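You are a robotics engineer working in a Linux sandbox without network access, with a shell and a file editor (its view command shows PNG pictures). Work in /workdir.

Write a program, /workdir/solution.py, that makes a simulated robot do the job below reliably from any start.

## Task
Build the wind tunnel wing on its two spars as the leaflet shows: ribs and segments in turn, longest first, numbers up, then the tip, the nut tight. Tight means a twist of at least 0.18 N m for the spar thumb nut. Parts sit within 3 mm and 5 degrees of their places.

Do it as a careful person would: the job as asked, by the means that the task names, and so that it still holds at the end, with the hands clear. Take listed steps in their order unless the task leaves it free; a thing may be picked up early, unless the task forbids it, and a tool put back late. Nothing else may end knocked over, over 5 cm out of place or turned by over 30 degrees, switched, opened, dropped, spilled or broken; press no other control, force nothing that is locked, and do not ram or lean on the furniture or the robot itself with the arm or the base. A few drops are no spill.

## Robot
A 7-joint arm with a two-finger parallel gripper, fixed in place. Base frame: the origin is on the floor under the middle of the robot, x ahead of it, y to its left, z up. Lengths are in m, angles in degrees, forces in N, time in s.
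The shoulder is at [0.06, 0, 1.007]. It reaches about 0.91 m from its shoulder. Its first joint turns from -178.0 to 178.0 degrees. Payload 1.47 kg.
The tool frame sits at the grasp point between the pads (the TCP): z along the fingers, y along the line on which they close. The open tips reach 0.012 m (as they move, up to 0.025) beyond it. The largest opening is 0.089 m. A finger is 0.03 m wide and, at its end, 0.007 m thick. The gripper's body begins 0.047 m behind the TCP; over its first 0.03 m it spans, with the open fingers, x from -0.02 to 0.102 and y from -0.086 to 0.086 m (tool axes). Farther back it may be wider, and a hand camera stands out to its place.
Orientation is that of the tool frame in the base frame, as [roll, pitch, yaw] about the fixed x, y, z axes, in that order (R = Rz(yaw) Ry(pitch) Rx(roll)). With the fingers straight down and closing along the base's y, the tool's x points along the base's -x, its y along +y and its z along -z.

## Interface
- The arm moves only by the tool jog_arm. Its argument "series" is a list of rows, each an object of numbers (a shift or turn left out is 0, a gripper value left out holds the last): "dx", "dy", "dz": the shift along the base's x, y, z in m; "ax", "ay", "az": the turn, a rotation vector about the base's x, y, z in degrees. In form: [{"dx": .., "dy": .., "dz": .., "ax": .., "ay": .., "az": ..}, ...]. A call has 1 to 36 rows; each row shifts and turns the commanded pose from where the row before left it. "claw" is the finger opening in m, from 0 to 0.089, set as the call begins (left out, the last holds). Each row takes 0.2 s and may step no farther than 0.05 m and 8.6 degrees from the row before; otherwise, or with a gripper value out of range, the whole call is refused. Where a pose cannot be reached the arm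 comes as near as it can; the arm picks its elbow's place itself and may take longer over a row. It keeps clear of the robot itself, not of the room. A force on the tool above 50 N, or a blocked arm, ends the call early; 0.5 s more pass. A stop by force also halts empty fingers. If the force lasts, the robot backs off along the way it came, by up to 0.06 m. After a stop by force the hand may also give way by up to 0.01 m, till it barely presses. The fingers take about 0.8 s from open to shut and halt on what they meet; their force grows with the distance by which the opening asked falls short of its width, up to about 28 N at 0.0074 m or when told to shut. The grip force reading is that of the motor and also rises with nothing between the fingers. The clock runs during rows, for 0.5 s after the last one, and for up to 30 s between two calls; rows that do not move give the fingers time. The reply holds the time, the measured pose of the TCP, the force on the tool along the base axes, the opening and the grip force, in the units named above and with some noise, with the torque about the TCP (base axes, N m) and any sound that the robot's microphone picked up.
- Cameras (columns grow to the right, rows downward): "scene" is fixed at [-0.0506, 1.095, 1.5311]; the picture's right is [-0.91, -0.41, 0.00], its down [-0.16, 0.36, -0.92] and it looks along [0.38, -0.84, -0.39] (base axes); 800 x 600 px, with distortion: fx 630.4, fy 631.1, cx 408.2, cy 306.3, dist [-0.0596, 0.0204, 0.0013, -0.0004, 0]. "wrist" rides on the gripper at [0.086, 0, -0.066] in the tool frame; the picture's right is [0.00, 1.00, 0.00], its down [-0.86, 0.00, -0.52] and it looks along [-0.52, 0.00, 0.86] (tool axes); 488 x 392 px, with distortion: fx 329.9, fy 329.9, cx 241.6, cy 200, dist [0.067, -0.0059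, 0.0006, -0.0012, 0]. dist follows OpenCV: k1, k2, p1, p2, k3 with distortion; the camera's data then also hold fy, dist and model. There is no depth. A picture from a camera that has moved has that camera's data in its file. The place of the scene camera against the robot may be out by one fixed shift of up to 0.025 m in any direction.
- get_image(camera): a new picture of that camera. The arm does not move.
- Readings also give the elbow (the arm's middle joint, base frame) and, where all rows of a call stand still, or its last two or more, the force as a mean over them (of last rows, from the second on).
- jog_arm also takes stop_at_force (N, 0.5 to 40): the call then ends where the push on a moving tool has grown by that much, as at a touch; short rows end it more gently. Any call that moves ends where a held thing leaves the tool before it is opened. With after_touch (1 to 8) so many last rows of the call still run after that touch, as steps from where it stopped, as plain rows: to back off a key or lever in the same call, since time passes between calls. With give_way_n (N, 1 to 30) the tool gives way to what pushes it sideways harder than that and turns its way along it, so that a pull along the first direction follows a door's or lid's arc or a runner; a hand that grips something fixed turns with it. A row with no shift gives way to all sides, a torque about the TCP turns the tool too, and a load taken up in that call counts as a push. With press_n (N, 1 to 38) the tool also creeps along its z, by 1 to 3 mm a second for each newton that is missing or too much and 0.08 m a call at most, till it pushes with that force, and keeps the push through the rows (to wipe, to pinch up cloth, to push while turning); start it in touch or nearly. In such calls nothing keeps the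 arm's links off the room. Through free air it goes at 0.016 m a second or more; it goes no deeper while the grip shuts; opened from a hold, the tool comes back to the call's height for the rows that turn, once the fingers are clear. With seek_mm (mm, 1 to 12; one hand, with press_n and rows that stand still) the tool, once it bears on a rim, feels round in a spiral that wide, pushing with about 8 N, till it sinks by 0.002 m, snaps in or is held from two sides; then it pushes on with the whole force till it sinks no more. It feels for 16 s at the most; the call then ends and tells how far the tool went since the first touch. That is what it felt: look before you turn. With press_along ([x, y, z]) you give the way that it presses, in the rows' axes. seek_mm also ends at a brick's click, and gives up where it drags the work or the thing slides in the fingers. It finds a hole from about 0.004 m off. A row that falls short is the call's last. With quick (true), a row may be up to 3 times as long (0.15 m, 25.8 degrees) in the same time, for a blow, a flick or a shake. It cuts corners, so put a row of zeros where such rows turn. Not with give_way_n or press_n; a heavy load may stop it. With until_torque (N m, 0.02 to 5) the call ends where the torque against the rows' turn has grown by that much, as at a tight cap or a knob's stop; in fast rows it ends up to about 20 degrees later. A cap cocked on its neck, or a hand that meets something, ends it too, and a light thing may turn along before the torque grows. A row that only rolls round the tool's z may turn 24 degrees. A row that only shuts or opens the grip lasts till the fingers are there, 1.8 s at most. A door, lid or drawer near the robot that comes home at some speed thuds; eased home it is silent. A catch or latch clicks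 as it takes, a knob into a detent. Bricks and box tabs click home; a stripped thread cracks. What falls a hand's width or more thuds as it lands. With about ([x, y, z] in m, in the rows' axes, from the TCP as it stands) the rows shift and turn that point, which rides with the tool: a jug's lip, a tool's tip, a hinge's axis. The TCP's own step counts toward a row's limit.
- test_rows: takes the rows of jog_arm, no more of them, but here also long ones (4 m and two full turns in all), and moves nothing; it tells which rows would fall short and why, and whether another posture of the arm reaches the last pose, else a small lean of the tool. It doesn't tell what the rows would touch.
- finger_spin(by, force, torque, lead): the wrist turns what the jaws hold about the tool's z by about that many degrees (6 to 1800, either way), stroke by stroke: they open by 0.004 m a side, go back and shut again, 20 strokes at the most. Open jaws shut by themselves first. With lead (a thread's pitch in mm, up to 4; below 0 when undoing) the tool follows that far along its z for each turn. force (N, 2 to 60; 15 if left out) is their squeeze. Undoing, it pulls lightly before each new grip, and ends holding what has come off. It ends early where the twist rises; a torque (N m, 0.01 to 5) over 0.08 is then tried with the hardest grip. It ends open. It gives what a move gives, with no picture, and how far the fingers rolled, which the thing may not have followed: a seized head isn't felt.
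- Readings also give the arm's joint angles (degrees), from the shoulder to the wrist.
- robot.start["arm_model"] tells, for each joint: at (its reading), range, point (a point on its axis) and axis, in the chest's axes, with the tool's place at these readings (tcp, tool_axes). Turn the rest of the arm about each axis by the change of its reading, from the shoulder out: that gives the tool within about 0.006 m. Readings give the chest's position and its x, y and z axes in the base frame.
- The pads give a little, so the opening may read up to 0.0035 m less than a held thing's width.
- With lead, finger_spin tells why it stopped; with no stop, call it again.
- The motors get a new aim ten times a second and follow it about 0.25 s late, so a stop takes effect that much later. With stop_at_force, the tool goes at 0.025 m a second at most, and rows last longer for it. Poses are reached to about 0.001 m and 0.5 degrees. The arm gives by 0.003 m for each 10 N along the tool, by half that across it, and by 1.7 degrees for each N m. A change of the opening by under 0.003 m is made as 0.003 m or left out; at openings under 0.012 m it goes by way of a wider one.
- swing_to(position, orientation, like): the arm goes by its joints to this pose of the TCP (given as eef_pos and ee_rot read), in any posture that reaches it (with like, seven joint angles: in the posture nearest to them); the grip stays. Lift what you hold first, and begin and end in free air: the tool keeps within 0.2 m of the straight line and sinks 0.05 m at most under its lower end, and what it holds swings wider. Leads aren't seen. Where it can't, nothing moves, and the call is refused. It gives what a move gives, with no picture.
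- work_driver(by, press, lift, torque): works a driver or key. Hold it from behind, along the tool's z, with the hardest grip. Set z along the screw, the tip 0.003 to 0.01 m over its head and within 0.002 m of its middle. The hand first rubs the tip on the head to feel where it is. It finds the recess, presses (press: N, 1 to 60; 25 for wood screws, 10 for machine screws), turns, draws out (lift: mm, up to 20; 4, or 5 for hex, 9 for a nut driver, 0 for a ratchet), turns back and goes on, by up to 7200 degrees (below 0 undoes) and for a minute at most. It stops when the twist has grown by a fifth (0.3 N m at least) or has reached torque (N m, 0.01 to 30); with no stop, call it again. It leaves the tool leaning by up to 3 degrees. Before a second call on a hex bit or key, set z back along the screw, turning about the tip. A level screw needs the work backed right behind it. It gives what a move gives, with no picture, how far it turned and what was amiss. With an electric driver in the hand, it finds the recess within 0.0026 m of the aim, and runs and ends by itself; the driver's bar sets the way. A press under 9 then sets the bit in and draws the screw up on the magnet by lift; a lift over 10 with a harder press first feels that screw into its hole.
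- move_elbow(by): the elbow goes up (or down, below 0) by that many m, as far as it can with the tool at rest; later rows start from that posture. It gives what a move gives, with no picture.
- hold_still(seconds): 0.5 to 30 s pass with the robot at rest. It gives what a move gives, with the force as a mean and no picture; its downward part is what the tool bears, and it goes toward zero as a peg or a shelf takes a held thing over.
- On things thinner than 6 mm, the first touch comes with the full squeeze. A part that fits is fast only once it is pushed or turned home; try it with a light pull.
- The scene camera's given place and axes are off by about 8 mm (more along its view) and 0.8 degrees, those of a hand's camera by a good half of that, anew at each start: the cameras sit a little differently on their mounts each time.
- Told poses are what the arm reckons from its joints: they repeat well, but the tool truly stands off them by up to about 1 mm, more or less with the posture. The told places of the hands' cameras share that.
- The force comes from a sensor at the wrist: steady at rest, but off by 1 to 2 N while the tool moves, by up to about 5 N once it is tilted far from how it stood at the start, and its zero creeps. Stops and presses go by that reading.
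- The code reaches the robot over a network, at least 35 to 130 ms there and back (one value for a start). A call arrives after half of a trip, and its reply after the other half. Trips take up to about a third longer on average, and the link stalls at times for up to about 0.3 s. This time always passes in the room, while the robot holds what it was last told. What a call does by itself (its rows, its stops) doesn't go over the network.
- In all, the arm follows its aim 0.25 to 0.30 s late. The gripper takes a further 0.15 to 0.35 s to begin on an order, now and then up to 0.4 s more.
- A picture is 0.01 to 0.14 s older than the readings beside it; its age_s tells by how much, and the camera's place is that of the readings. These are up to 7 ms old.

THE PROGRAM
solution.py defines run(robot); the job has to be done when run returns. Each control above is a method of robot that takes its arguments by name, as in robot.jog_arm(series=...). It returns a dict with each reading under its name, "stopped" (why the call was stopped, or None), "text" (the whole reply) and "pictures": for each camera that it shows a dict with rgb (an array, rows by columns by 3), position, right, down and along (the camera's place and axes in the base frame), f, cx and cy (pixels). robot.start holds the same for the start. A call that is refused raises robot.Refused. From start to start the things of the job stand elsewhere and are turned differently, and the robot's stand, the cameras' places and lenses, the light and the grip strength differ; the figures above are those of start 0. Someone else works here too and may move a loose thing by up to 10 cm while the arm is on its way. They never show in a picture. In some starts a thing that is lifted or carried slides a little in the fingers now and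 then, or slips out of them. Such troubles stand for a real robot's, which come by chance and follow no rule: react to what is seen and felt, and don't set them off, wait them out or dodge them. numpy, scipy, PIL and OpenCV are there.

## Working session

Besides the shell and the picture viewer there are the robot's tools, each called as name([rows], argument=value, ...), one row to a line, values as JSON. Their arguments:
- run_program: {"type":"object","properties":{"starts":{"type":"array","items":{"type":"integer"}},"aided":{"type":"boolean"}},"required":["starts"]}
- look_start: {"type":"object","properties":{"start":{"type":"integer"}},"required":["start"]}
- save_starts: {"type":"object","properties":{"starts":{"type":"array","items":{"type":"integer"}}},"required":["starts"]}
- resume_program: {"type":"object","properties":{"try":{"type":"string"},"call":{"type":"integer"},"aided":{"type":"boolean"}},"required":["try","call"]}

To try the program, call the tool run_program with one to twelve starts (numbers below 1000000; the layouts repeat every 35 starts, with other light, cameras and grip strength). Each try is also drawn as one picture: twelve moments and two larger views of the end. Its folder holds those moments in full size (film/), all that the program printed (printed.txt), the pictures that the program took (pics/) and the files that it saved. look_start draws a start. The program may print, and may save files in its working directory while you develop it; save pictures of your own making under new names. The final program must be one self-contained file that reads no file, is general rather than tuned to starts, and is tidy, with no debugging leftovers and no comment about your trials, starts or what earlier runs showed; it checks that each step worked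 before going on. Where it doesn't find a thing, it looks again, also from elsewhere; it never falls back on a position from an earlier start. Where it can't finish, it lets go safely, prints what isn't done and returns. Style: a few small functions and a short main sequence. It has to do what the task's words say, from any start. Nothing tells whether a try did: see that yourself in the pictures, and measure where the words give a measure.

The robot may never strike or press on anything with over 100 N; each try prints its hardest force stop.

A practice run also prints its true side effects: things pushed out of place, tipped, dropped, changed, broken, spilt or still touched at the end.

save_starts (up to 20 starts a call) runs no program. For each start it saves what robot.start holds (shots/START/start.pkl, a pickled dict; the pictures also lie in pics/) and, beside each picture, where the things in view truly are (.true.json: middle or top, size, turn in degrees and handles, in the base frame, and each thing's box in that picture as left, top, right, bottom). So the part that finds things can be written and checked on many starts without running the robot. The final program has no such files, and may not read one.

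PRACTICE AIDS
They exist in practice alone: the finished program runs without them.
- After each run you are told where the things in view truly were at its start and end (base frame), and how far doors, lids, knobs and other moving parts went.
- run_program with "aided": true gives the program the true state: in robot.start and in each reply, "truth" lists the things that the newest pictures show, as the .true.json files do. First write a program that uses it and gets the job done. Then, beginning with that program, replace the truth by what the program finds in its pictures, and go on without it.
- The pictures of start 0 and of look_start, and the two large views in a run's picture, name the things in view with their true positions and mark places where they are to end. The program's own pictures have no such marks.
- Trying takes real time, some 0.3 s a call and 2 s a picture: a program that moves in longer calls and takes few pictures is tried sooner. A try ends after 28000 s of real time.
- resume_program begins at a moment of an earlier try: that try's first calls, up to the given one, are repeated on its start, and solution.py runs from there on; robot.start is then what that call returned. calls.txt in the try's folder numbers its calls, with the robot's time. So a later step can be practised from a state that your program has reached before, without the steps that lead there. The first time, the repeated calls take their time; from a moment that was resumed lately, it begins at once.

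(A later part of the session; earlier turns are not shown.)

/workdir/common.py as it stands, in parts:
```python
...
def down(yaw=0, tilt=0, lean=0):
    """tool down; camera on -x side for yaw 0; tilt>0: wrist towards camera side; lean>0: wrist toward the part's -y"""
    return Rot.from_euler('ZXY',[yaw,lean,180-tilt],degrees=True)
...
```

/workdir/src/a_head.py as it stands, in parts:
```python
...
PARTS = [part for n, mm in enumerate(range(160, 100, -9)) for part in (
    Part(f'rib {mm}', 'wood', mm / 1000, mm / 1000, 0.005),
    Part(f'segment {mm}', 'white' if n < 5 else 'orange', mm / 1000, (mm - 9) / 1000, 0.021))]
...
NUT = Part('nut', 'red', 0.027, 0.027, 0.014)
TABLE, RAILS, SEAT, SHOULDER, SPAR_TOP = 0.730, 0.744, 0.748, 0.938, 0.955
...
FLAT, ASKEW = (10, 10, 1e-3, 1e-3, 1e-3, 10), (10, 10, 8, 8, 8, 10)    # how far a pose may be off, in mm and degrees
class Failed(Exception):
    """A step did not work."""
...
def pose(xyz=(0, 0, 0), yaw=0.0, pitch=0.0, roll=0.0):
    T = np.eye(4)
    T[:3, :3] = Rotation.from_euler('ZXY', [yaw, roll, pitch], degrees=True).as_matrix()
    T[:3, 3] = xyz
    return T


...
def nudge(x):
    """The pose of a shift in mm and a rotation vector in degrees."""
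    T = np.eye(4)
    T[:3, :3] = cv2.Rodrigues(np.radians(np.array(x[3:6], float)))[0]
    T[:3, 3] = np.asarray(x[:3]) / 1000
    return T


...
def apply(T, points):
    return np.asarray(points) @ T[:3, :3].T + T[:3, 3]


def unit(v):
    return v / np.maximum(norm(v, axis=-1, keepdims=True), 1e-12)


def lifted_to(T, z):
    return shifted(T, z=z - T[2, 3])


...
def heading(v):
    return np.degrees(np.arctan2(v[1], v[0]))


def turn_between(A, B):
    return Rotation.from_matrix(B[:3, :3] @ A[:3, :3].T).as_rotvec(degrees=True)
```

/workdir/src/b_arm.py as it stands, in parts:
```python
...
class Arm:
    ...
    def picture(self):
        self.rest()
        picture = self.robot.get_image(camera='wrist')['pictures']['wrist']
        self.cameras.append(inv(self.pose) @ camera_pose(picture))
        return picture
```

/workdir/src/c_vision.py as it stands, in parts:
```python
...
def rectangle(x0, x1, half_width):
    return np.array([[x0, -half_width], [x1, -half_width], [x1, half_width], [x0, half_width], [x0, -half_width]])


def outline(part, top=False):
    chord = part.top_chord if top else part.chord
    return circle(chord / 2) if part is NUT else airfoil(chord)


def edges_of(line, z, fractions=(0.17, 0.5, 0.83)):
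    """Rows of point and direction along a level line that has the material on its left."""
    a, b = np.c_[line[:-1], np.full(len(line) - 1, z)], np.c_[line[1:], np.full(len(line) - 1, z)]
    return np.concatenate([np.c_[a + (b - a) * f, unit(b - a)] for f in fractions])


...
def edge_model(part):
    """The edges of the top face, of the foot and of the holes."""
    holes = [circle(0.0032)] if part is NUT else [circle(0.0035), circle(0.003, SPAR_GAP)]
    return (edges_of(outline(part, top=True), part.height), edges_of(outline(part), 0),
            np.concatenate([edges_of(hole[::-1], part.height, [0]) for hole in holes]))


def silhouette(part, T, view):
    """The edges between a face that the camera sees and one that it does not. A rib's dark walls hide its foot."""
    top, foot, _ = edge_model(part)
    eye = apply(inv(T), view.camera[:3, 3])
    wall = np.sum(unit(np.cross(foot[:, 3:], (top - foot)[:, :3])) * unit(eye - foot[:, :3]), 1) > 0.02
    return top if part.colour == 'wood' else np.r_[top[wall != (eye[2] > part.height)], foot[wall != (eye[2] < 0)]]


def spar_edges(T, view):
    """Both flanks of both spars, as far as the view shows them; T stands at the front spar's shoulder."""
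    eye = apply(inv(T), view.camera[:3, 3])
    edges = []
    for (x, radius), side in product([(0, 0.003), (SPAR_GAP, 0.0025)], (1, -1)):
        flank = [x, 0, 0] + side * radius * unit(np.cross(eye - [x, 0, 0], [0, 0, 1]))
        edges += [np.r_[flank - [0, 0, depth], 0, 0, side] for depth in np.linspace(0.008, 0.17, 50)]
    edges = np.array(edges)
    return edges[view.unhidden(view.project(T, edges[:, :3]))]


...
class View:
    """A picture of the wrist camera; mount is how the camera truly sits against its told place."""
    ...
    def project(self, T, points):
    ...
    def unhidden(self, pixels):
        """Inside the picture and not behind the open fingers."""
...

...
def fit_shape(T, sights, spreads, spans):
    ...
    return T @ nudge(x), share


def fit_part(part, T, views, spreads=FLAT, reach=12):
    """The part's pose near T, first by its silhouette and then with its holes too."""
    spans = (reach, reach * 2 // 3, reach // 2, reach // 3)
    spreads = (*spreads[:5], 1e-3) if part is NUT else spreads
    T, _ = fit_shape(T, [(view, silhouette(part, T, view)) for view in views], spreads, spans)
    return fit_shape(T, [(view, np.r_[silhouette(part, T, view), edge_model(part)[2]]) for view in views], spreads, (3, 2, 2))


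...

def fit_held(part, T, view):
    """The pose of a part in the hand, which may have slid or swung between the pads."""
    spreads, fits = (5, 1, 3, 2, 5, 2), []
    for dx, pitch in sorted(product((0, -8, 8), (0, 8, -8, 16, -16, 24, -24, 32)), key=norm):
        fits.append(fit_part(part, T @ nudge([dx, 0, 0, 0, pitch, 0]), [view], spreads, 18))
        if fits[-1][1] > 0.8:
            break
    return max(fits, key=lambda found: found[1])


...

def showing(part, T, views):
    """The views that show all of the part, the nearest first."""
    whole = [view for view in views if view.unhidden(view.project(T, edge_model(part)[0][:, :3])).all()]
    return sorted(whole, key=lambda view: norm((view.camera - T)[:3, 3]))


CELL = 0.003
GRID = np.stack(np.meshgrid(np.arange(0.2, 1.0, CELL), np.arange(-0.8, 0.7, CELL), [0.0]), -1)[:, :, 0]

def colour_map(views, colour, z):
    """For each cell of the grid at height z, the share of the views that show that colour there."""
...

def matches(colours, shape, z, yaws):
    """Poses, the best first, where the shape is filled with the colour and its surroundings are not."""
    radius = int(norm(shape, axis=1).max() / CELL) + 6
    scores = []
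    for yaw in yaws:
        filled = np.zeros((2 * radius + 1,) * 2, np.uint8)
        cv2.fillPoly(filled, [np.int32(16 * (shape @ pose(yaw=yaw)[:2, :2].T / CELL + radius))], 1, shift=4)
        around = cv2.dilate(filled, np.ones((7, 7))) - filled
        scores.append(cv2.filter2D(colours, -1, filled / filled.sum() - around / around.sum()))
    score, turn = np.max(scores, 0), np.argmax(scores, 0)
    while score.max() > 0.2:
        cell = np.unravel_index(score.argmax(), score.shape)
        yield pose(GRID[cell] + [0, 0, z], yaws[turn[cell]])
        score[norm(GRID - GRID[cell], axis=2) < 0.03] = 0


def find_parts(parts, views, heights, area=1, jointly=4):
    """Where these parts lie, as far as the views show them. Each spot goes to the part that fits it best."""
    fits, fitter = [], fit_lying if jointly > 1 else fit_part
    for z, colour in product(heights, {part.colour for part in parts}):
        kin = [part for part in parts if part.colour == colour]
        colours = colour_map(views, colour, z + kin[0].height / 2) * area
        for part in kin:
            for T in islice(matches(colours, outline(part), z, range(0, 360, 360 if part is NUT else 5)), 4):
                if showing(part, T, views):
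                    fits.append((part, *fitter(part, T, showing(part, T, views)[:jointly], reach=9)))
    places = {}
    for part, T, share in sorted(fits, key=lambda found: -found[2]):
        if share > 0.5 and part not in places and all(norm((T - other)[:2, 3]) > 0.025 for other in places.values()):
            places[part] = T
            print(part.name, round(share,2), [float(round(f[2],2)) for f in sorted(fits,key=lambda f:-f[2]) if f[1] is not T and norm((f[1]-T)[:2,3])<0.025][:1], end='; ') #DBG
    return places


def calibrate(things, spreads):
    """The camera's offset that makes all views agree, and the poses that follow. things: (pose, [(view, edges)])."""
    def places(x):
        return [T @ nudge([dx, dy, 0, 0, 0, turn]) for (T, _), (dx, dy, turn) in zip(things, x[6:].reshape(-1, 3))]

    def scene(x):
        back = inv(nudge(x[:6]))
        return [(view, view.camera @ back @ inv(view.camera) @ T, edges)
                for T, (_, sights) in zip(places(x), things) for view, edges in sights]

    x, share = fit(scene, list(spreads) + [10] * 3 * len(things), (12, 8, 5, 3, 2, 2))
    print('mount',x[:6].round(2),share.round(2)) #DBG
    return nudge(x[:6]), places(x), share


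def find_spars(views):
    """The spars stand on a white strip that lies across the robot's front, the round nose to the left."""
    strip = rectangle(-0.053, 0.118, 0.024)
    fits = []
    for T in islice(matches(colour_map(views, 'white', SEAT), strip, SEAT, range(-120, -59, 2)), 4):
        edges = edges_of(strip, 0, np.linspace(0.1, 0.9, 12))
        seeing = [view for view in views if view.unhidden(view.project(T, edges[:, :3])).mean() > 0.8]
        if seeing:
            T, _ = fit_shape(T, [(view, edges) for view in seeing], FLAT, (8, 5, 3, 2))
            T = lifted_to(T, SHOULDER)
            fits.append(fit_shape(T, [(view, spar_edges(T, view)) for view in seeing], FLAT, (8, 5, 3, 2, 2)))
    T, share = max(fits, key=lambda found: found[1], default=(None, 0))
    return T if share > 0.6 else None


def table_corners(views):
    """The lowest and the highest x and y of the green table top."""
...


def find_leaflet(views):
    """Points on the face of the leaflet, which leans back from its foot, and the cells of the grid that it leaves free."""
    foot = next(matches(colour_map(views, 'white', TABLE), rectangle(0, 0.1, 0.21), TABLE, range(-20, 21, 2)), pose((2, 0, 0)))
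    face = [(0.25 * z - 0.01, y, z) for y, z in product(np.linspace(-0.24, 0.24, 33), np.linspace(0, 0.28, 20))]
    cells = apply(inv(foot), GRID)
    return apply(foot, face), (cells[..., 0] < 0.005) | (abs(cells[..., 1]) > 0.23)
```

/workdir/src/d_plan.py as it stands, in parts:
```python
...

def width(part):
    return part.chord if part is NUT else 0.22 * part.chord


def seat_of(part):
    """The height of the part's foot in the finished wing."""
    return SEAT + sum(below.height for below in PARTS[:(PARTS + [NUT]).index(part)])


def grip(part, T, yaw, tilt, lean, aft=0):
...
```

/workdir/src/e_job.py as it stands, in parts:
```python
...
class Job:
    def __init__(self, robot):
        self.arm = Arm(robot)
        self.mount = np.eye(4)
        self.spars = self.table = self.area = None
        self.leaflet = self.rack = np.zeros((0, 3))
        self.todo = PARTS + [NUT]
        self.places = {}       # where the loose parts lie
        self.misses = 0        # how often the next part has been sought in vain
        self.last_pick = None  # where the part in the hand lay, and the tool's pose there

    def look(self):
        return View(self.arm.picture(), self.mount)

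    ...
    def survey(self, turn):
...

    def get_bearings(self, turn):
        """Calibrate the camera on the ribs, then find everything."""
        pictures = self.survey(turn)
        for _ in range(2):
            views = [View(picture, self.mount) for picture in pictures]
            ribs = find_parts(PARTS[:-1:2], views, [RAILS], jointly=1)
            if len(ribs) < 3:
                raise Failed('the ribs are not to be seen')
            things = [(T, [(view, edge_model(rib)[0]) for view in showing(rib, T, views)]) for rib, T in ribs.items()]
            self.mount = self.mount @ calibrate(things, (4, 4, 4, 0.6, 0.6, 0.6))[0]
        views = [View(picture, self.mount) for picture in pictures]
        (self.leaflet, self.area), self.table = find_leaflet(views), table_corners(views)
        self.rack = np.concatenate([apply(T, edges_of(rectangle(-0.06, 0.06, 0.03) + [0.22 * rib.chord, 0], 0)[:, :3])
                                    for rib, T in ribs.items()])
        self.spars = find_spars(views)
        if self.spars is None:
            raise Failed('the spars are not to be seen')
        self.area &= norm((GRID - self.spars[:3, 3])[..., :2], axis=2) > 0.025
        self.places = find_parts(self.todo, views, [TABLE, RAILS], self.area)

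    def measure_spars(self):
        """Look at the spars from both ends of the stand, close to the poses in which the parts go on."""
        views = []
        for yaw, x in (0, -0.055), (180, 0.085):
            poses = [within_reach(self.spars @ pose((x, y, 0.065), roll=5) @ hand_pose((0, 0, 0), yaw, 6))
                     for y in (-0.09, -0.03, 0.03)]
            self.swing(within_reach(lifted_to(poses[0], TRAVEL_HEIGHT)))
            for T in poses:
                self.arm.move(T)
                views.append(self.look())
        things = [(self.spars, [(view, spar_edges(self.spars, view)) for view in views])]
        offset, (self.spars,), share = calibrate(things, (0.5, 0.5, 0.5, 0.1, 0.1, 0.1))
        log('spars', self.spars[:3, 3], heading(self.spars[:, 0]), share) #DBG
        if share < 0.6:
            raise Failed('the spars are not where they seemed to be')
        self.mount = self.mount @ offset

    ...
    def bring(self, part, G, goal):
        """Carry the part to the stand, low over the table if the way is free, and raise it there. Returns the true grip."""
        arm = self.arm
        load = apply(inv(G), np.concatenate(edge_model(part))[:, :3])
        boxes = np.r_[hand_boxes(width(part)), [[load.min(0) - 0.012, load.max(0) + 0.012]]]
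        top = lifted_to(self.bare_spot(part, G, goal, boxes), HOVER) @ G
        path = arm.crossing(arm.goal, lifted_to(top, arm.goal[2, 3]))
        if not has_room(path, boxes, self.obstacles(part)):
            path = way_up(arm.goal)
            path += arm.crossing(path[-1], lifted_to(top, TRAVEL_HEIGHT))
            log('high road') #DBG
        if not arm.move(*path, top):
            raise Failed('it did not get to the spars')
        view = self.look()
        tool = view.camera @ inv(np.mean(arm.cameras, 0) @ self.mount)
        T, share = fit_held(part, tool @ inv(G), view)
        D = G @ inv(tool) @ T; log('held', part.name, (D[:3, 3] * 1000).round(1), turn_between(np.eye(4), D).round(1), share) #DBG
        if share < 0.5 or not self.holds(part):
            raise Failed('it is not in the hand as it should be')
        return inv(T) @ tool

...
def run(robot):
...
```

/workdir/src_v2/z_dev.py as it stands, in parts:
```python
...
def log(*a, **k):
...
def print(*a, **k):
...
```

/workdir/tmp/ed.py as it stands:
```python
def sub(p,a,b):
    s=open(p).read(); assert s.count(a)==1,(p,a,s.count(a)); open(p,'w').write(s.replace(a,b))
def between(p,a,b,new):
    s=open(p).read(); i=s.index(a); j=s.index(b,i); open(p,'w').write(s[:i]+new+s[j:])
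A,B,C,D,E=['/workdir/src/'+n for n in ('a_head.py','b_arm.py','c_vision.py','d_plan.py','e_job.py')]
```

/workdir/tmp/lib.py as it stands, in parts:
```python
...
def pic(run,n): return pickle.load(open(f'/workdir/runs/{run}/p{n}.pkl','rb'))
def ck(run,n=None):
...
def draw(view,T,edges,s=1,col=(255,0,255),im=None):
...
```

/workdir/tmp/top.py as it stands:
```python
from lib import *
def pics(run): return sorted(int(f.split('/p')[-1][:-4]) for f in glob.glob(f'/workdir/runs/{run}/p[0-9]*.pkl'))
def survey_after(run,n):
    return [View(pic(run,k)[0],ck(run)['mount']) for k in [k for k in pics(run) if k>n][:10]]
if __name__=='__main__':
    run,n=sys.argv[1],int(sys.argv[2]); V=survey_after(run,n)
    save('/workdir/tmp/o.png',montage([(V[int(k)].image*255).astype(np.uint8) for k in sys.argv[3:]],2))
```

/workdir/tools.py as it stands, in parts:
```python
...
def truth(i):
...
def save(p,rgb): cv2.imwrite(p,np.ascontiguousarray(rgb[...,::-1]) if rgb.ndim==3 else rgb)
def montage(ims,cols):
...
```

View /workdir/tmp/o.png

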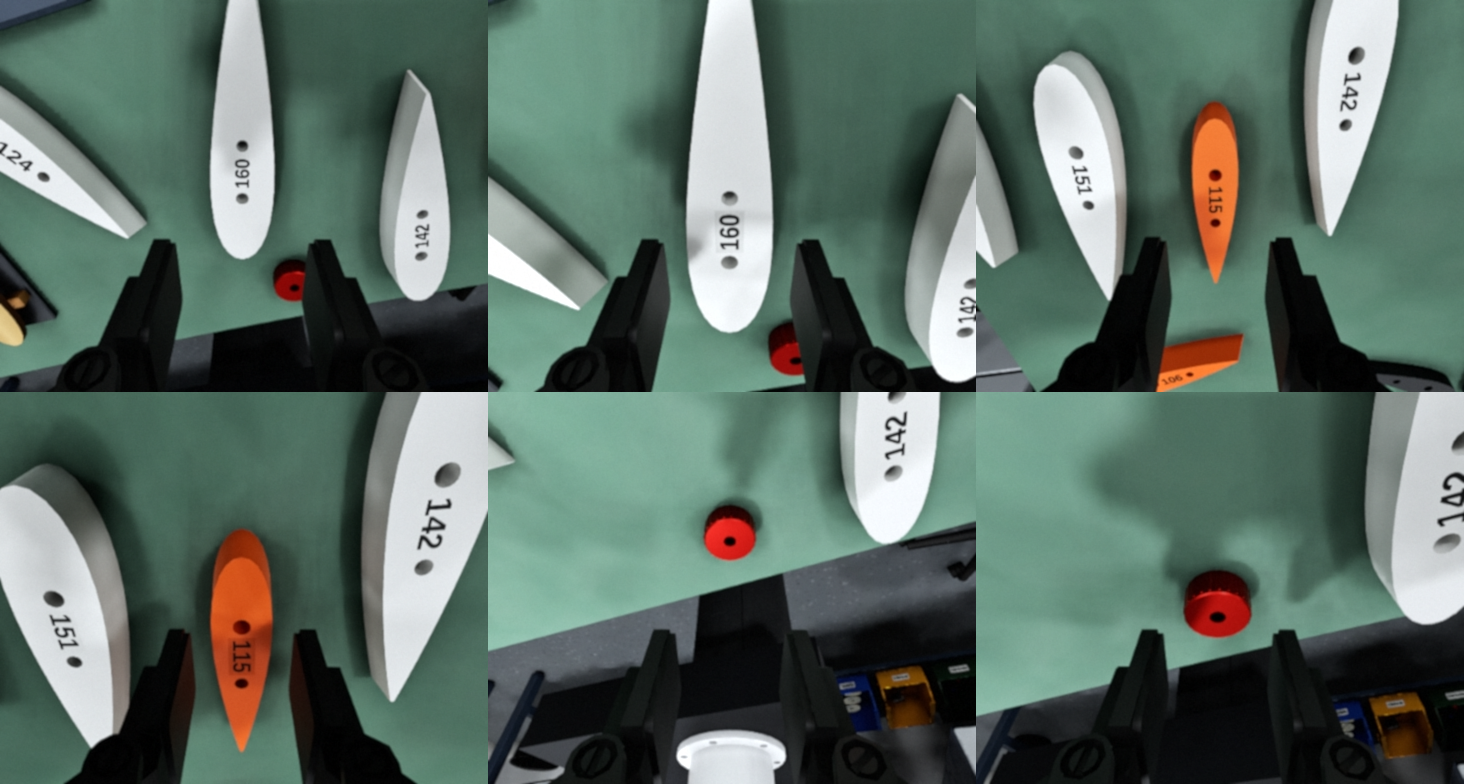

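```bash
cd /workdir && cat tools.py | head -40; cd tmp && cat > evalfind.py <<'P'
from top import *
import multiprocessing as mp
NAMES={}
for i,o in enumerate('first second third fourth fifth sixth seventh'.split()):
    NAMES[f'{o} wing rib']=PARTS[2*i]; NAMES[f'{o} wing segment']=PARTS[2*i+1]
NAMES['wing tip']=PARTS[-1]; NAMES['spar thumb nut']=NUT
RUNS=[r.split('/')[-1] for r in sorted(glob.glob('/workdir/runs/0[2-9]*_start*')) if glob.glob(r+'/ck*.pkl') and len(glob.glob(r+'/p[0-9]*.pkl'))>=16 and pics(r.split('/')[-1])[0]<5]
if __name__=='__main__':
    print(len(RUNS),RUNS)
    print(truth(0) if callable(truth) else '')
P
python3 evalfind.py | cut -c1-900
```

```text
import pickle, json, numpy as np, cv2
def load(i): return pickle.load(open(f'/workdir/shots/{i}/start.pkl','rb'))
def truth(i):
    d={}
    for c in ('scene','wrist'):
        for t in json.load(open(f'/workdir/shots/{i}/pics/000_{c}.true.json'))['things']:
            d[t['name']]=t
    return d
def save(p,rgb): cv2.imwrite(p,np.ascontiguousarray(rgb[...,::-1]) if rgb.ndim==3 else rgb)
def montage(ims,cols):
    h=max(i.shape[0] for i in ims); w=max(i.shape[1] for i in ims)
    rows=(len(ims)+cols-1)//cols
    out=np.zeros((rows*h,cols*w,3),np.uint8)
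    for k,i in enumerate(ims):
        if i.ndim==2: i=np.dstack([i]*3)
        out[k//cols*h:k//cols*h+i.shape[0],k%cols*w:k%cols*w+i.shape[1]]=i
    return out
def cam_of(run,n):
    p=json.load(open(f'/workdir/runs/{run}/pics/{n}.json'))
    p={k:(np.array(v) if isinstance(v,list) else v) for k,v in p.items()}
    p['rgb']=cv2.imread(f'/workdir/runs/{run}/pics/{n}.png')[...,::-1].copy()
    return p
def KD(p): return np.array([[p['f'],0,p['cx']],[0,p['fy'],p['cy']],[0,0,1.]]),np.array(p['dist'],float)
def RC(p): return np.array([p['right'],p['down'],p['along']]).T
def ray(p,uv):
    K,D=KD(p); n=cv2.undistortPoints(np.array(uv,float).reshape(-1,1,2),K,D).reshape(-1,2)
    d=np.c_[n,np.ones(len(n))]@RC(p).T
    return d/np.linalg.norm(d,axis=1)[:,None]
def onz(p,uv,z):
    d=ray(p,uv); return p['position']+d*((z-p['position'][2])/d[:,2])[:,None]
def proj(p,X):
    K,D=KD(p); Xc=(np.array(X,float).reshape(-1,3)-p['position'])@RC(p)
    return cv2.projectPoints(Xc,np.zeros(3),np.zeros(3),K,D)[0].reshape(-1,2)
def tri(ps,uvs):
    A=np.zeros((3,3));b=np.zeros(3)
    for p,uv in zip(ps,uvs):
        d=ray(p,uv)[0];M=np.eye(3)-np.outer(d,d);A+=M;b+=M@p['position']
    X=np.linalg.solve(A,b)
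    return X,[np.round(proj(p,X)[0]-uv,1) for p,uv in zip(ps,uvs)]
def ortho(p,c,z,yaw,w,h,res):
24 ['023_start0', '023_start16', '023_start29', '023_start31', '024_start105', '024_start134', '024_start136', '026_start29', '027_start154', '027_start162', '027_start164', '027_start169', '027_start170', '028_start29', '029_start210', '029_start211', '029_start213', '029_start214', '029_start215', '029_start218', '029_start224', '029_start226', '029_start241', '029_start243']
{'first wing rib': {'name': 'first wing rib', 'centre': [0.607, 0.303, 0.746], 'size': [0.16, 0.035, 0.005], 'yaw': -2.0, 'tilt': 0, 'foot_top_z': [0.744, 0.749], 'box': [338, 203, 363, 272]}, 'first wing segment': {'name': 'first wing segment', 'centre': [0.543, -0.254, 0.74], 'size': [0.16, 0.035, 0.021], 'yaw': -77.0, 'tilt': 0, 'foot_top_z': [0.73, 0.751], 'box': [-5, 193, 86, 221]}, 'second wing rib': {'name': 'second wing rib', 'centre': [0.611, 0.42, 0.746], 'size': [0.151, 0.033, 0.005], 'yaw': -2.0, 'tilt': 0, 'foot_top_z': [0.744, 0.749], 'box': [399, 207, 430, 273]}, 'second wing segment': {'name': 'second wing segment', 'centre': [0.74, -0.109, 0.741], 'size': [0.151, 0.033, 0.021], 'yaw': 166.0, 'tilt': 0, 'foot_top_z': [0.73, 0.751], 'box': [129, 258, 148, 317]}, 'third wing rib': {'name': 'third wing rib', 'centre': [0.6, 0.126, 0.746], 'size': [0.142, 0.031, 0.005], 'yaw'
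```

```bash
cd /workdir && cp -r src src_v3 && cd tmp && cat > e2.py <<'P'
from ed import *
sub(D,'''def width(part):
    return part.chord if part is NUT else 0.22 * part.chord


''','')
sub(C,'''def outline(part, top=False):''','''def width(part):
    return part.chord if part is NUT else 0.22 * part.chord


def middle(part):
    return np.array([0 if part is NUT else 0.22 * part.chord, 0, part.height / 2])


def outline(part, top=False):''')
between(C,'def silhouette(','def spar_edges(','''def body(part, T):
    return apply(T, np.concatenate(edge_model(part)[:2])[:, :3])


def silhouette(part, T, view):
    """The edges between a face that the camera sees and one that it does not. A rib's dark walls hide its foot."""
    top, foot, _ = edge_model(part)
    eye = apply(inv(T), view.camera[:3, 3])
    if part.colour == 'wood':
        return top if eye[2] > 0 else foot
    up = (top - foot)[:, :3]
    wall = np.sum(unit(np.cross(foot[:, 3:], up)) * unit(eye - foot[:, :3]), 1) > 0.02
    ends = [i for i in range(len(wall) // 3) if wall[i] != wall[i - 1] and abs(unit(eye)[2]) < 0.6]
    sides = [[np.r_[foot[i, :3] + s * up[i], unit(up[i])] for s in np.linspace(0.1, 0.9, 6)] for i in ends]
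    return np.concatenate([top[wall != (eye[2] > part.height)], foot[wall != (eye[2] < 0)], *sides])


def hole_edges(part, T, view):
    """The rims of the holes on the face that is turned to the camera, if any is."""
    facing = unit(apply(inv(T), view.camera[:3, 3]))[2]
    return (edge_model(part)[2] - [0, 0, part.height * (facing < 0), 0, 0, 0])[:None if abs(facing) > 0.4 else 0]


def ways_to_lie(part, T, rolls):
    """Poses on the table or the rails under the part at T, either way round and rolled by these angles."""
    level = min((TABLE, RAILS), key=lambda z: abs(z - body(part, T)[:, 2].min()))
    for roll in rolls:
        centre = *apply(T, middle(part))[:2], level + (width(part) if roll % 180 else part.height) / 2
        for yaw in (0, 180) if part is not NUT else range(0, 180, 30 if roll else 180):
            yield pose(centre, heading(T[:, 0]) + yaw, roll=roll) @ pose(-middle(part))


''')
between(C,'def fit_part(','def fit_held(','''def best(fits):
    return max(fits, key=lambda found: found[1], default=(None, 0))


def fit_part(part, T, views, spreads=FLAT, reach=12):
    """The part's pose near T, first by its silhouette and then with its holes too."""
    spans = (reach, reach * 2 // 3, reach // 2, reach // 3)
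    spreads = (*spreads[:5], 1e-3) if part is NUT else spreads
    T, _ = fit_shape(T, [(view, silhouette(part, T, view)) for view in views], spreads, spans)
    return fit_shape(T, [(view, np.r_[silhouette(part, T, view), hole_edges(part, T, view)]) for view in views], spreads, (3, 2, 2))


def fit_flat(part, T, views, reach=12):
    return best(fit_part(part, way, views, FLAT, reach) for way in ways_to_lie(part, T, [0]))


def fit_lying(part, T, views, reach=12):
    """The pose of a part that lies near T: flat, unless it fits clearly better askew, on its side or upside down."""
    flat, share = fit_flat(part, T, views, reach)
    if share < 0.75:
        rolls = {'wood': [0], 'red': [0, 90]}.get(part.colour, [0, 90, -90, 180])
        askew, better = best(fit_part(part, fit_part(part, way, views, ASKEW, reach)[0], views, ASKEW, 6)
                             for way in (T, *ways_to_lie(part, T, rolls)))
        if better > max(share + 0.1, 0.65):
            return askew, better
    return flat, share


''')
sub(C,"    return max(fits, key=lambda found: found[1])\n","    return best(fits)\n")
sub(C,"    T, share = max(fits, key=lambda found: found[1], default=(None, 0))\n","    T, share = best(fits)\n")
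between(C,'def showing(','CELL = ','''def showing(part, T, views):
    """The views that show all of the part, the nearest first; failing that, those that show much of it."""
    shares = {view: view.unhidden(view.project(T, edge_model(part)[0][:, :3])).mean() for view in views}
    chosen = [view for view in views if shares[view] == 1] or [view for view in views if shares[view] > 0.4]
    return sorted(chosen, key=lambda view: norm((view.camera - T)[:3, 3]))


''')
between(C,'def find_parts(','def calibrate(','''def find_parts(parts, views, heights, area=1, jointly=4):
    """Where these parts lie, as far as the views show them. Each spot goes to the part that fits it best."""
    def free(part, T):
        return part not in places and all(norm((apply(T, middle(part)) - apply(P, middle(other)))[:2]) > 0.018
                                          for other, P in places.items())

    spots, places = [], {}
    for z, colour in product(heights, {part.colour for part in parts}):
        kin = [part for part in parts if part.colour == colour]
        colours = colour_map(views, colour, z + kin[0].height / 2) * area
        for part in kin:
            found = matches(colours, outline(part), z, range(0, 360, 360 if part is NUT else 5))
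            spots += [(part, T, showing(part, T, views)[:jointly]) for T in islice(found, len(kin) + 3)]
    for fitter, least in [(fit_flat, 0.7), (fit_lying, 0.5)][:jointly]:
        fits = [(part, *fitter(part, T, seeing, 9)) for part, T, seeing in spots if seeing and free(part, T)]
        for part, T, share in sorted(fits, key=lambda found: -found[2]):
            if share > least and free(part, T):
                places[part] = T
                print(part.name, round(share,2), [round(float(np.degrees(np.arccos(min(1,T[2,2])))))], end='; ') #DBG
    return places


''')
P
python3 e2.py && cat > evalfind.py <<'P'
import os; os.environ['OMP_NUM_THREADS']=os.environ['OPENBLAS_NUM_THREADS']='1'
from top import *
import multiprocessing as mp
cv2.setNumThreads(1)
NAMES={}
for i,o in enumerate('first second third fourth fifth sixth seventh'.split()):
    NAMES[f'{o} wing rib']=PARTS[2*i]; NAMES[f'{o} wing segment']=PARTS[2*i+1]
NAMES['wing tip']=PARTS[-1]; NAMES['spar thumb nut']=NUT
RUNS=[r.split('/')[-1] for r in sorted(glob.glob('/workdir/runs/0[2-9]*_start*')) if glob.glob(r+'/ck*.pkl') and len(glob.glob(r+'/p[0-9]*.pkl'))>=16 and pics(r.split('/')[-1])[0]<5]
def area_of(V,spars):
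    _,area=find_leaflet(V); table=table_corners(V)
    return area & (norm((GRID-spars[:3,3])[...,:2],axis=2)>0.025) & np.all((GRID[...,:2]>table[0]-0.06)&(GRID[...,:2]<table[1]+0.06),2)
def one(run):
    c=ck(run); V=[View(pic(run,k)[0],c['mount']) for k in pics(run)[:10]]
    area=area_of(V,c['spars'])
    t=time.time(); P=find_parts(PARTS+[NUT],V,[TABLE,RAILS],area); t=time.time()-t
    tr=truth(int(run.split('start')[1])%35); out=[]
    for n,p in NAMES.items():
        if p not in P: out.append(p.name+' MISSING'); continue
        if n not in tr: continue
        d=norm(apply(P[p],middle(p))-tr[n]['centre'])*1000; a=0 if p is NUT else (heading(P[p][:,0])-tr[n]['yaw']+180)%360-180
        tilt=np.degrees(np.arccos(min(1,P[p][2,2])))
        if d>5 or abs(a)>4 or tilt>1: out.append(f'{p.name} d{d:.0f} a{a:.0f} t{tilt:.0f}')
    return run,round(t),out
if __name__=='__main__':
    with mp.Pool(2) as pool:
        for r in pool.imap(one,[r for r in RUNS if len(sys.argv)<2 or any(a in r for a in sys.argv[1:])]): print(*r,flush=True)
P
timeout 570 python3 evalfind.py 029_ 027_
```

```text
027_start154 218 ['segment 160 d189 a76 t126', 'segment 151 d7 a-0 t1', 'rib 142 MISSING', 'segment 142 MISSING', 'segment 133 d314 a117 t126', 'segment 124 MISSING']
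027_start162 40 []
027_start164 52 []
027_start169 98 ['segment 142 d690 a-80 t132']
027_start170 50 []
029_start210 61 ['segment 142 d218 a4 t2', 'segment 133 d215 a-5 t0']
029_start211 40 ['rib 106 MISSING']
029_start213 171 ['segment 160 d2 a-0 t3', 'rib 124 d4 a0 t1', 'rib 115 MISSING', 'segment 115 d196 a-80 t2', 'segment 106 d178 a79 t0']
029_start214 49 ['segment 115 d3 a0 t1', 'nut d2 a0 t5']
029_start215 49 []
029_start218 55 []
029_start224 51 []
```

```bash
cd /workdir/tmp && cat > m4.py <<'P'
from evalfind import *
for run in sys.argv[1:]:
    c=ck(run); V=[View(pic(run,k)[0],c['mount']) for k in pics(run)[:10]]; tr=truth(int(run.split('start')[1])%35)
    print(run, 'mount',(c['mount'][:3,3]*1000).round(1),turn_between(np.eye(4),c['mount']).round(2)); t=time.time()
    out=[]
    for n,p in NAMES.items():
        if n not in tr: continue
        T=pose(tr[n]['centre'],tr[n]['yaw'])@pose(-middle(p)); S=showing(p,T,V)[:4]
        if not S: continue
        T=next(ways_to_lie(p,T,[0]))
        out.append(f"{p.name.replace('segment','s').replace('rib','r')}:{fit_part(p,T,S,FLAT,9)[1]:.2f}/"+','.join(f'{fit_part(p,T,[v],FLAT,9)[1]*100:.0f}' for v in S))
    print(' '.join(out), round(time.time()-t,1))
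P
python3 m4.py 027_start154 029_start210 029_start213 029_start211 027_start169; grep -a 'mount' ../runs/027_start154/log.txt ../runs/029_start213/log.txt| sed 's/.*mount/mount/'
```

```text
027_start154 mount [ 1.9 -2.9 -1.1] [ 0.1  -0.4   0.87]
r 160:0.52/96,97,94,95 s 160:0.33/93,92,89,92 r 151:0.56/96,96,92 s 151:0.49/93,95,91,91 r 142:0.40/95,96,94,93 s 142:0.48/96,96,90,94 r 133:0.49/97,96,95,92 s 133:0.48/95,93,89,93 r 124:0.58/96,97,93,92 s 124:0.42/93,95,93,92 r 115:0.52/95,93,96,92 s 115:0.68/91,85,95 r 106:0.54/95,96,96,96 s 106:0.35/50,59,95,92 tip:0.71/94,94,94 nut:0.64/91,93,90 1.4
029_start210 mount [4.2 4.6 6.3] [-0.09 -0.13  0.44]
r 160:0.77/97,97,97,94 s 160:0.72/91,96,95,96 r 151:0.75/97,95,92 s 151:0.59/94,95,95,96 r 142:0.77/96,96,97,94 s 142:0.74/95,96 r 133:0.77/98,98,94,96 s 133:0.60/97,97,97,95 r 124:0.78/97,97,97,92 s 124:0.77/96,96,96,96 r 115:0.77/99,97,97,98 s 115:0.71/87,96,93,94 r 106:0.75/98,97,98,97 s 106:0.97/97 tip:0.82/93,82,63,95 nut:0.75/73,74,93,96 1.4
029_start213 mount [ 1.5 -2.1  8. ] [-0.06  0.56 -0.23]
r 160:0.49/92,94,93,90 s 160:0.67/90,92,94 r 151:0.66/95,92,90 s 151:0.55/97,95,94,94 r 142:0.64/93,95,95 s 142:0.55/92,96,95,95 r 133:0.52/97,94,92,95 s 133:0.67/95,95,92 r 124:0.63/96,94,94 s 124:0.56/86,86,96,94 r 115:0.44/96,94,93,94 s 115:0.49/65,51,81,93 r 106:0.51/93,94,95,93 s 106:0.56/90,92 tip:0.53/86,84,71,83 nut:0.51/67,65,86,88 1.4
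029_start211 mount [ 1.2  0.3 -8.6] [0.13 0.02 0.24]
r 160:0.93/98,96,96,94 s 160:0.83/93,94,96,95 r 151:0.92/96,96,97,91 s 151:0.90/93,94,94 r 142:0.95/97,95,97 s 142:0.79/95,90 r 133:0.92/97,93,97 s 133:0.85/93,91 r 124:0.93/98,97,94,97 s 124:0.82/95,94,92,97 r 115:0.95/96,95,97 s 115:0.88/94,96,88,95 r 106:0.93/98,97,93,97 s 106:0.85/67,59,97,75 tip:0.87/90,92,91,93 nut:0.79/90,79,92,82 1.3
027_start169 mount [ 0.8 -3.  -9.2] [ 0.15  0.13 -0.18]
r 160:0.70/95,93 s 160:0.68/93,94,94 r 151:0.68/96,91 s 151:0.70/90,89,91,96 r 142:0.68/96,95,93 s 142:0.61/96,94,96,95 r 133:0.73/96,95,96 s 133:0.73/93,91,93,95 r 124:0.56/95,95,95,95 s 124:0.79/90,86,96 r 115:0.70/96,95,95 s 115:0.67/86,90,88,91 r 106:0.72/95,95,94 s 106:0.77/89,89,88,83 tip:0.77/84,86,84,80 nut:0.65/88,84,79,80 1.3
mount [ 2.24 -2.88 -1.08 -0.07 -0.37  0.8 ] 0.93
mount [ 0.09 -0.03  0.01 -0.   -0.01 -0.  ] 0.93
mount [-0.45  0.02  0.01  0.18 -0.02  0.07] 0.82
mount [ 2.14 -1.84  8.29 -0.17  0.51 -0.3 ] 0.94
mount [-0.02  0.02 -0.04  0.    0.   -0.02] 0.94
mount [-0.59 -0.27 -0.21  0.11  0.04  0.09] 0.82
mount asked; the commanded pose is now the measured one'}
mount asked; the commanded pose is now the measured one'}
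mount asked; the commanded pose is now the measured one'}
mount asked; the commanded pose is now the measured one'}
mount asked; the commanded pose is now the measured one'}
mount asked; the commanded pose is now the measured one'}
mount asked; the commanded pose is now the measured one'}
mount asked; the commanded pose is now the measured one'}
mount asked; the commanded pose is now the measured one'}
mount asked; the commanded pose is now the measured one'}
mount asked; the commanded pose is now the measured one'}
mount asked; the commanded pose is now the measured one'}
mount asked; the commanded pose is now the measured one'}
mount asked; the commanded pose is now the measured one'}
mount asked; the commanded pose is now the measured one'}
mount asked; the commanded pose is now the measured one'}
mount asked; the commanded pose is now the measured one'}
mount asked; the commanded pose is now the measured one'}
mount asked; the commanded pose is now the measured one'}
mount asked; the commanded pose is now the measured one'}
mount asked; the commanded pose is now the measured one'}
mount asked; the commanded pose is now the measured one'}
mount asked; the commanded pose is now the measured one'}
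mount asked; the commanded pose is now the measured one'}
mount asked; the commanded pose is now the measured one'}
mount asked; the commanded pose is now the measured one'}
mount asked; the commanded pose is now the measured one'}
mount asked; the commanded pose is now the measured one'}
mount asked; the commanded pose is now the measured one'}
mount asked; the commanded pose is now the measured one'}
mount asked; the commanded pose is now the measured one'}
mount asked; the commanded pose is now the measured one'}
mount asked; the commanded pose is now the measured one'}
```

```bash
cd /workdir/tmp && cat > e3.py <<'P'
from ed import *
between(C,'def find_parts(','def calibrate(','''def find_parts(parts, views, area=1, jointly=4):
    """Where these parts lie, as far as the views show them. Each spot goes to the part that fits it best."""
    def free(part, T):
        return part not in places and all(norm((apply(T, middle(part)) - apply(P, middle(other)))[:2]) > 0.018
                                          for other, P in places.items())

    def allot(fits, least):
        for part, T, share in sorted(fits, key=lambda found: -found[2]):
            if share > least and free(part, T):
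                places[part] = T
                print(part.name, round(share,2), [round(float(np.degrees(np.arccos(min(1,T[2,2])))))], end='; ') #DBG

    spots, places = [], {}
    for colour in {part.colour for part in parts}:
        kin, z = [part for part in parts if part.colour == colour], RAILS if colour == 'wood' else TABLE
        colours = colour_map(views, colour, z + kin[0].height / 2) * area
        for part in kin:
            found = matches(colours, outline(part), z, range(0, 360, 360 if part is NUT else 5))
            spots += [(part, T, showing(part, T, views)[:jointly]) for T in islice(found, len(kin) + 4)]
    allot([(part, *fit_flat(part, T, seeing, 9)) for part, T, seeing in spots if seeing], 0.7)
    if jointly > 1:
        allot([(part, *fit_lying(part, lifted_to(T, z), seeing, 9))
               for part, T, seeing in spots if seeing and free(part, T) for z in (TABLE, RAILS)], 0.5)
    return places


''')
between(E,'    def get_bearings(','    def measure_spars(','''    def get_bearings(self, turn):
        """Calibrate the camera on the ribs, then find everything."""
        pictures = self.survey(turn)
        for _ in range(2):
            views = [View(picture, self.mount) for picture in pictures]
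            ribs = find_parts(PARTS[:-1:2], views, jointly=1)
            if len(ribs) < 3:
                raise Failed('the ribs are not to be seen')
            things = [(T, [(view, edge_model(rib)[0]) for view in showing(rib, T, views)]) for rib, T in ribs.items()]
            self.mount = self.close_mount = self.mount @ calibrate(things, (4, 4, 4, 0.6, 0.6, 0.6))[0]
        views = [View(picture, self.mount) for picture in pictures]
        self.spars, self.table, (self.leaflet, beside) = find_spars(views), table_corners(views), find_leaflet(views)
        if self.spars is None:
            raise Failed('the spars are not to be seen')
        on_table = np.all((GRID[..., :2] > self.table[0] - 0.06) & (GRID[..., :2] < self.table[1] + 0.06), 2)
        self.area = on_table & beside & (norm((GRID - self.spars[:3, 3])[..., :2], axis=2) > 0.025)
        self.rack = np.concatenate([apply(T, edges_of(rectangle(-0.06, 0.06, 0.03) + middle(rib)[:2], 0)[:, :3])
                                    for rib, T in ribs.items()])
        self.places = find_parts(self.todo, views, self.area)

''')
sub(E,"        self.mount = np.eye(4)\n","        self.mount = self.close_mount = np.eye(4)    # the camera's offset, as found from above and at the spars\n")
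sub(E,"return View(self.arm.picture(), self.mount)","return View(self.arm.picture(), self.close_mount)")
sub(E,"self.mount = self.mount @ offset","self.close_mount = self.mount @ offset")
sub(E,"np.mean(arm.cameras, 0) @ self.mount","np.mean(arm.cameras, 0) @ self.close_mount")
sub(E,"find_parts(self.todo, views, [TABLE, RAILS], self.area)","find_parts(self.todo, views, self.area)")
P
python3 e3.py && cat >> top.py <<'P'
P
cat > fix.py <<'P'
s=open('evalfind.py').read()
s=s.replace("def one(run):\n    c=ck(run); V=[View(pic(run,k)[0],c['mount']) for k in pics(run)[:10]]","""def smount(run):
    c=ck(run)
    if 'close_mount' in c: return c['mount']
    import re
    L=[l for l in open(f'/workdir/runs/{run}/log.txt') if 'mount [' in l][:2]; M=np.eye(4)
    for l in L: M=M@nudge([float(x) for x in re.search(r'mount \\[(.*?)\\]',l).group(1).split()])
    return M
def one(run):
    c=ck(run); M=smount(run); V=[View(pic(run,k)[0],M) for k in pics(run)[:10]]""").replace("V,[TABLE,RAILS],area","V,area")
open('evalfind.py','w').write(s)
P
python3 fix.py; timeout 570 python3 evalfind.py
```

```text
023_start0 23 []
023_start16 26 []
023_start29 29 ['tip d1 a0 t4', 'nut d2 a0 t16']
023_start31 22 []
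024_start105 22 []
024_start134 20 []
024_start136 21 []
026_start29 28 ['tip d1 a-0 t3']
027_start154 24 []
027_start162 22 []
027_start164 20 []
027_start169 21 []
027_start170 20 []
028_start29 35 ['tip d2 a0 t3']
029_start210 28 []
029_start211 22 ['rib 106 MISSING']
029_start213 31 []
029_start214 27 []
029_start215 33 ['tip d1 a-0 t1']
029_start218 32 ['tip d527 a-1 t93']
029_start224 24 []
029_start226 22 []
029_start241 26 []
029_start243 21 []
```

```bash
cd /workdir/tmp && cat > m5.py <<'P'
from evalfind import *
ims=[]
for run,n in [('029_start211','seventh wing rib'),('029_start218','wing tip'),('028_start29','wing tip')]:
    c=ck(run); M=smount(run); V=[View(pic(run,k)[0],M) for k in pics(run)[:10]]; tr=truth(int(run.split('start')[1])%35); p=NAMES[n]
    T=next(ways_to_lie(p,pose(tr[n]['centre'],tr[n]['yaw'])@pose(-middle(p)),[0])); S=showing(p,T,V)[:4]
    F,sh=fit_part(p,T,S,FLAT,9)
    print(run,tr[n]['centre'],round(sh,2),[round(fit_part(p,T,[v],FLAT,9)[1],2) for v in S])
    z=T[2,3]; cm=colour_map(V,p.colour,z+p.height/2)*area_of(V,c['spars'])
    print('  ',[(round(1000*norm((apply(m,middle(p))-tr[n]['centre'])[:2])),round(heading(m[:,0])-tr[n]['yaw'])%180) for m in islice(matches(cm,outline(p),z,range(0,360,5)),12)])
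    v=S[0]; x,y=np.int32(v.project(T,[middle(p)])[0]); im=draw(v,F,np.r_[silhouette(p,F,v)],2); x0,y0=max(0,2*x-200),max(0,2*y-150)
    ims.append(im[y0:y0+300,x0:x0+400]); im=cv2.resize(np.uint8(255*cm.T[::-1,::-1]),(500,267))[:,50:450]; ims.append(im)
save('/workdir/tmp/o.png',montage(ims[::2]+ims[1::2],3))
P
python3 m5.py
```

```text
029_start211 [0.478, 0.192, 0.746] 0.95 [np.float64(0.97), np.float64(0.97), np.float64(0.93), np.float64(0.97)]
   [(295, 0), (295, 0), (178, 0), (236, 175), (237, 0), (117, 0), (178, 0), (66, 0), (118, 0), (234, 175), (58, 10), (63, 0)]
029_start218 [0.479, -0.168, 0.736] 0.66 [np.float64(0.74), np.float64(0.64), np.float64(0.78), np.float64(0.78)]
   [(1, 179), (9, 179), (390, 89), (392, 94), (527, 174), (521, 174), (232, 89), (362, 89), (236, 94), (624, 179), (372, 89), (516, 179)]
028_start29 [0.632, -0.117, 0.736] 0.7 [np.float64(0.79), np.float64(0.81), np.float64(0.73), np.float64(0.8)]
   [(0, 179), (6, 179), (531, 24), (537, 24), (356, 24), (358, 24), (348, 24), (343, 24), (369, 29), (366, 24), (271, 24), (369, 24)]
```

View /workdir/tmp/o.png

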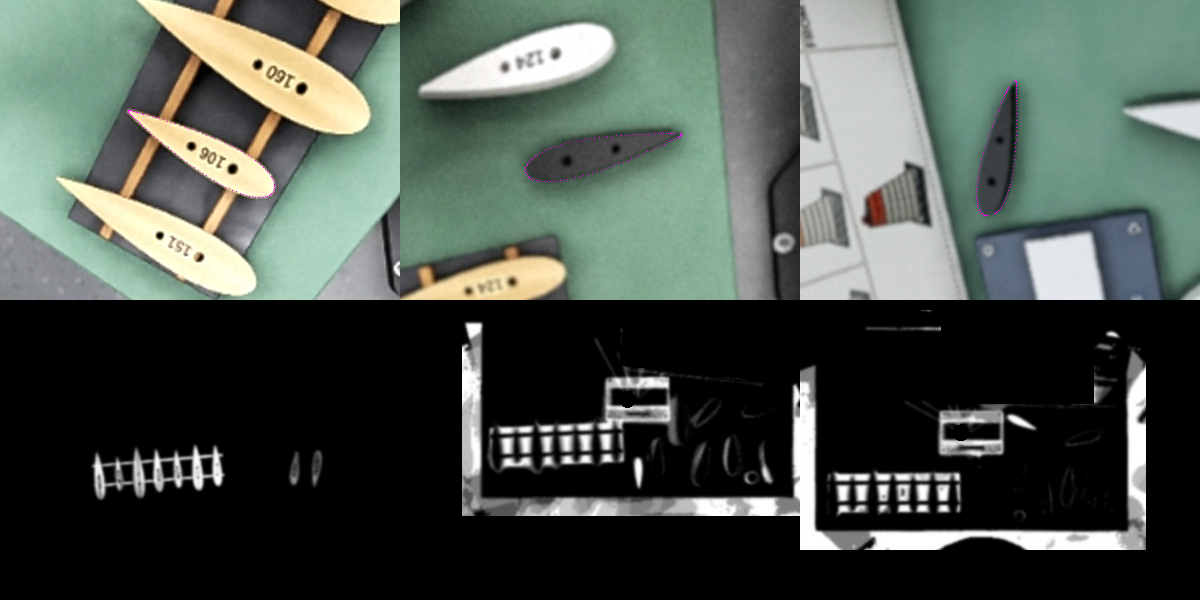

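```bash
cd /workdir/tmp && cat > e4.py <<'P'
from ed import *
between(C,'def matches(','def calibrate(','''def matches(colours, shape, z, yaws):
    """Poses and their scores, the best first, where the shape is filled with the colour and its surroundings are not."""
    centre = (shape.min(0) + shape.max(0)) / 2
    radius = int(norm(shape - centre, axis=1).max() / CELL) + 6
    scores = []
    for yaw in yaws:
        filled = np.zeros((2 * radius + 1,) * 2, np.uint8)
        cv2.fillPoly(filled, [np.int32(16 * ((shape - centre) @ pose(yaw=yaw)[:2, :2].T / CELL + radius))], 1, shift=4)
        around = cv2.dilate(filled, np.ones((7, 7))) - filled
        scores.append(cv2.filter2D(colours, -1, filled / filled.sum() - around / around.sum()))
    score, turn = np.max(scores, 0), np.argmax(scores, 0)
    while score.max() > 0.2:
        cell = np.unravel_index(score.argmax(), score.shape)
        yield pose(GRID[cell] + [0, 0, z], yaws[turn[cell]]) @ pose((*-centre, 0)), score[cell]
        score[norm(GRID - GRID[cell], axis=2) < 0.03] = 0


def find_parts(parts, views, area=1, jointly=4):
    """Where these parts lie, as far as the views show them. Each spot goes to the part that fits it best."""
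    def free(part, T):
        return part not in places and all(norm((apply(T, middle(part)) - apply(P, middle(other)))[:2]) > 0.018
                                          for other, P in places.items())

    def allot(fits, least):
        for part, T, share, _ in sorted(fits, key=lambda found: -found[2] - found[3]):
            if share > least and free(part, T):
                places[part] = T
                print(part.name, round(share,2), [round(float(np.degrees(np.arccos(min(1,T[2,2])))))], end='; ') #DBG

    spots, places = [], {}
    for colour in {part.colour for part in parts}:
        kin, z = [part for part in parts if part.colour == colour], RAILS if colour == 'wood' else TABLE
        colours = colour_map(views, colour, z + kin[0].height / 2) * area
        for part in kin:
            found = islice(matches(colours, outline(part), z, range(0, 360, 360 if part is NUT else 5)), len(kin) + 3)
            spots += [(part, T, score, showing(part, T, views)[:jointly]) for T, score in found if showing(part, T, views)]
    allot([(part, *fit_flat(part, T, seeing, 9), 0) for part, T, _, seeing in spots], 0.7)
    if jointly > 1:
        allot([(part, *fit_lying(part, lifted_to(T, z), seeing, 9), score)
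               for part, T, score, seeing in spots if free(part, T) for z in (TABLE, RAILS)], 0.5)
    return places


''')
sub(C,"    for T in islice(matches(colour_map(views, 'white', SEAT)","    for T, _ in islice(matches(colour_map(views, 'white', SEAT)")
sub(C,'''    foot = next(matches(colour_map(views, 'white', TABLE), rectangle(0, 0.1, 0.21), TABLE, range(-20, 21, 2)), pose((2, 0, 0)))
''','''    found = matches(colour_map(views, 'white', TABLE), rectangle(0, 0.1, 0.21), TABLE, range(-20, 21, 2))
    foot, _ = next(found, (pose((2, 0, 0)), 0))
''')
P
python3 e4.py; cat >> evalfind.py <<'P'
P
sed -i 's/    return run,round(t),out/    S=find_spars(V); out.append("" if S is not None and norm((S-c["spars"])[:2,3])<0.004 else "SPARS")\n    return run,round(t),out/' evalfind.py; timeout 570 python3 evalfind.py | tr '\n' ';'
```

```text
023_start0 22 [''];023_start16 27 [''];023_start29 37 ['tip d1 a0 t4', 'nut d2 a0 t16', ''];023_start31 24 [''];024_start105 27 [''];024_start134 27 [''];024_start136 22 [''];026_start29 32 ['tip d1 a-0 t3', ''];027_start154 24 [''];027_start162 38 [''];027_start164 22 [''];027_start169 31 [''];027_start170 31 [''];028_start29 38 ['tip d2 a0 t3', ''];029_start210 26 [''];029_start211 26 ['rib 106 MISSING', ''];029_start213 29 [''];029_start214 44 [''];029_start215 44 ['tip d1 a-0 t1', ''];029_start218 27 [''];029_start224 36 ['segment 106 MISSING', ''];029_start226 27 [''];029_start241 30 [''];029_start243 24 [''];
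```

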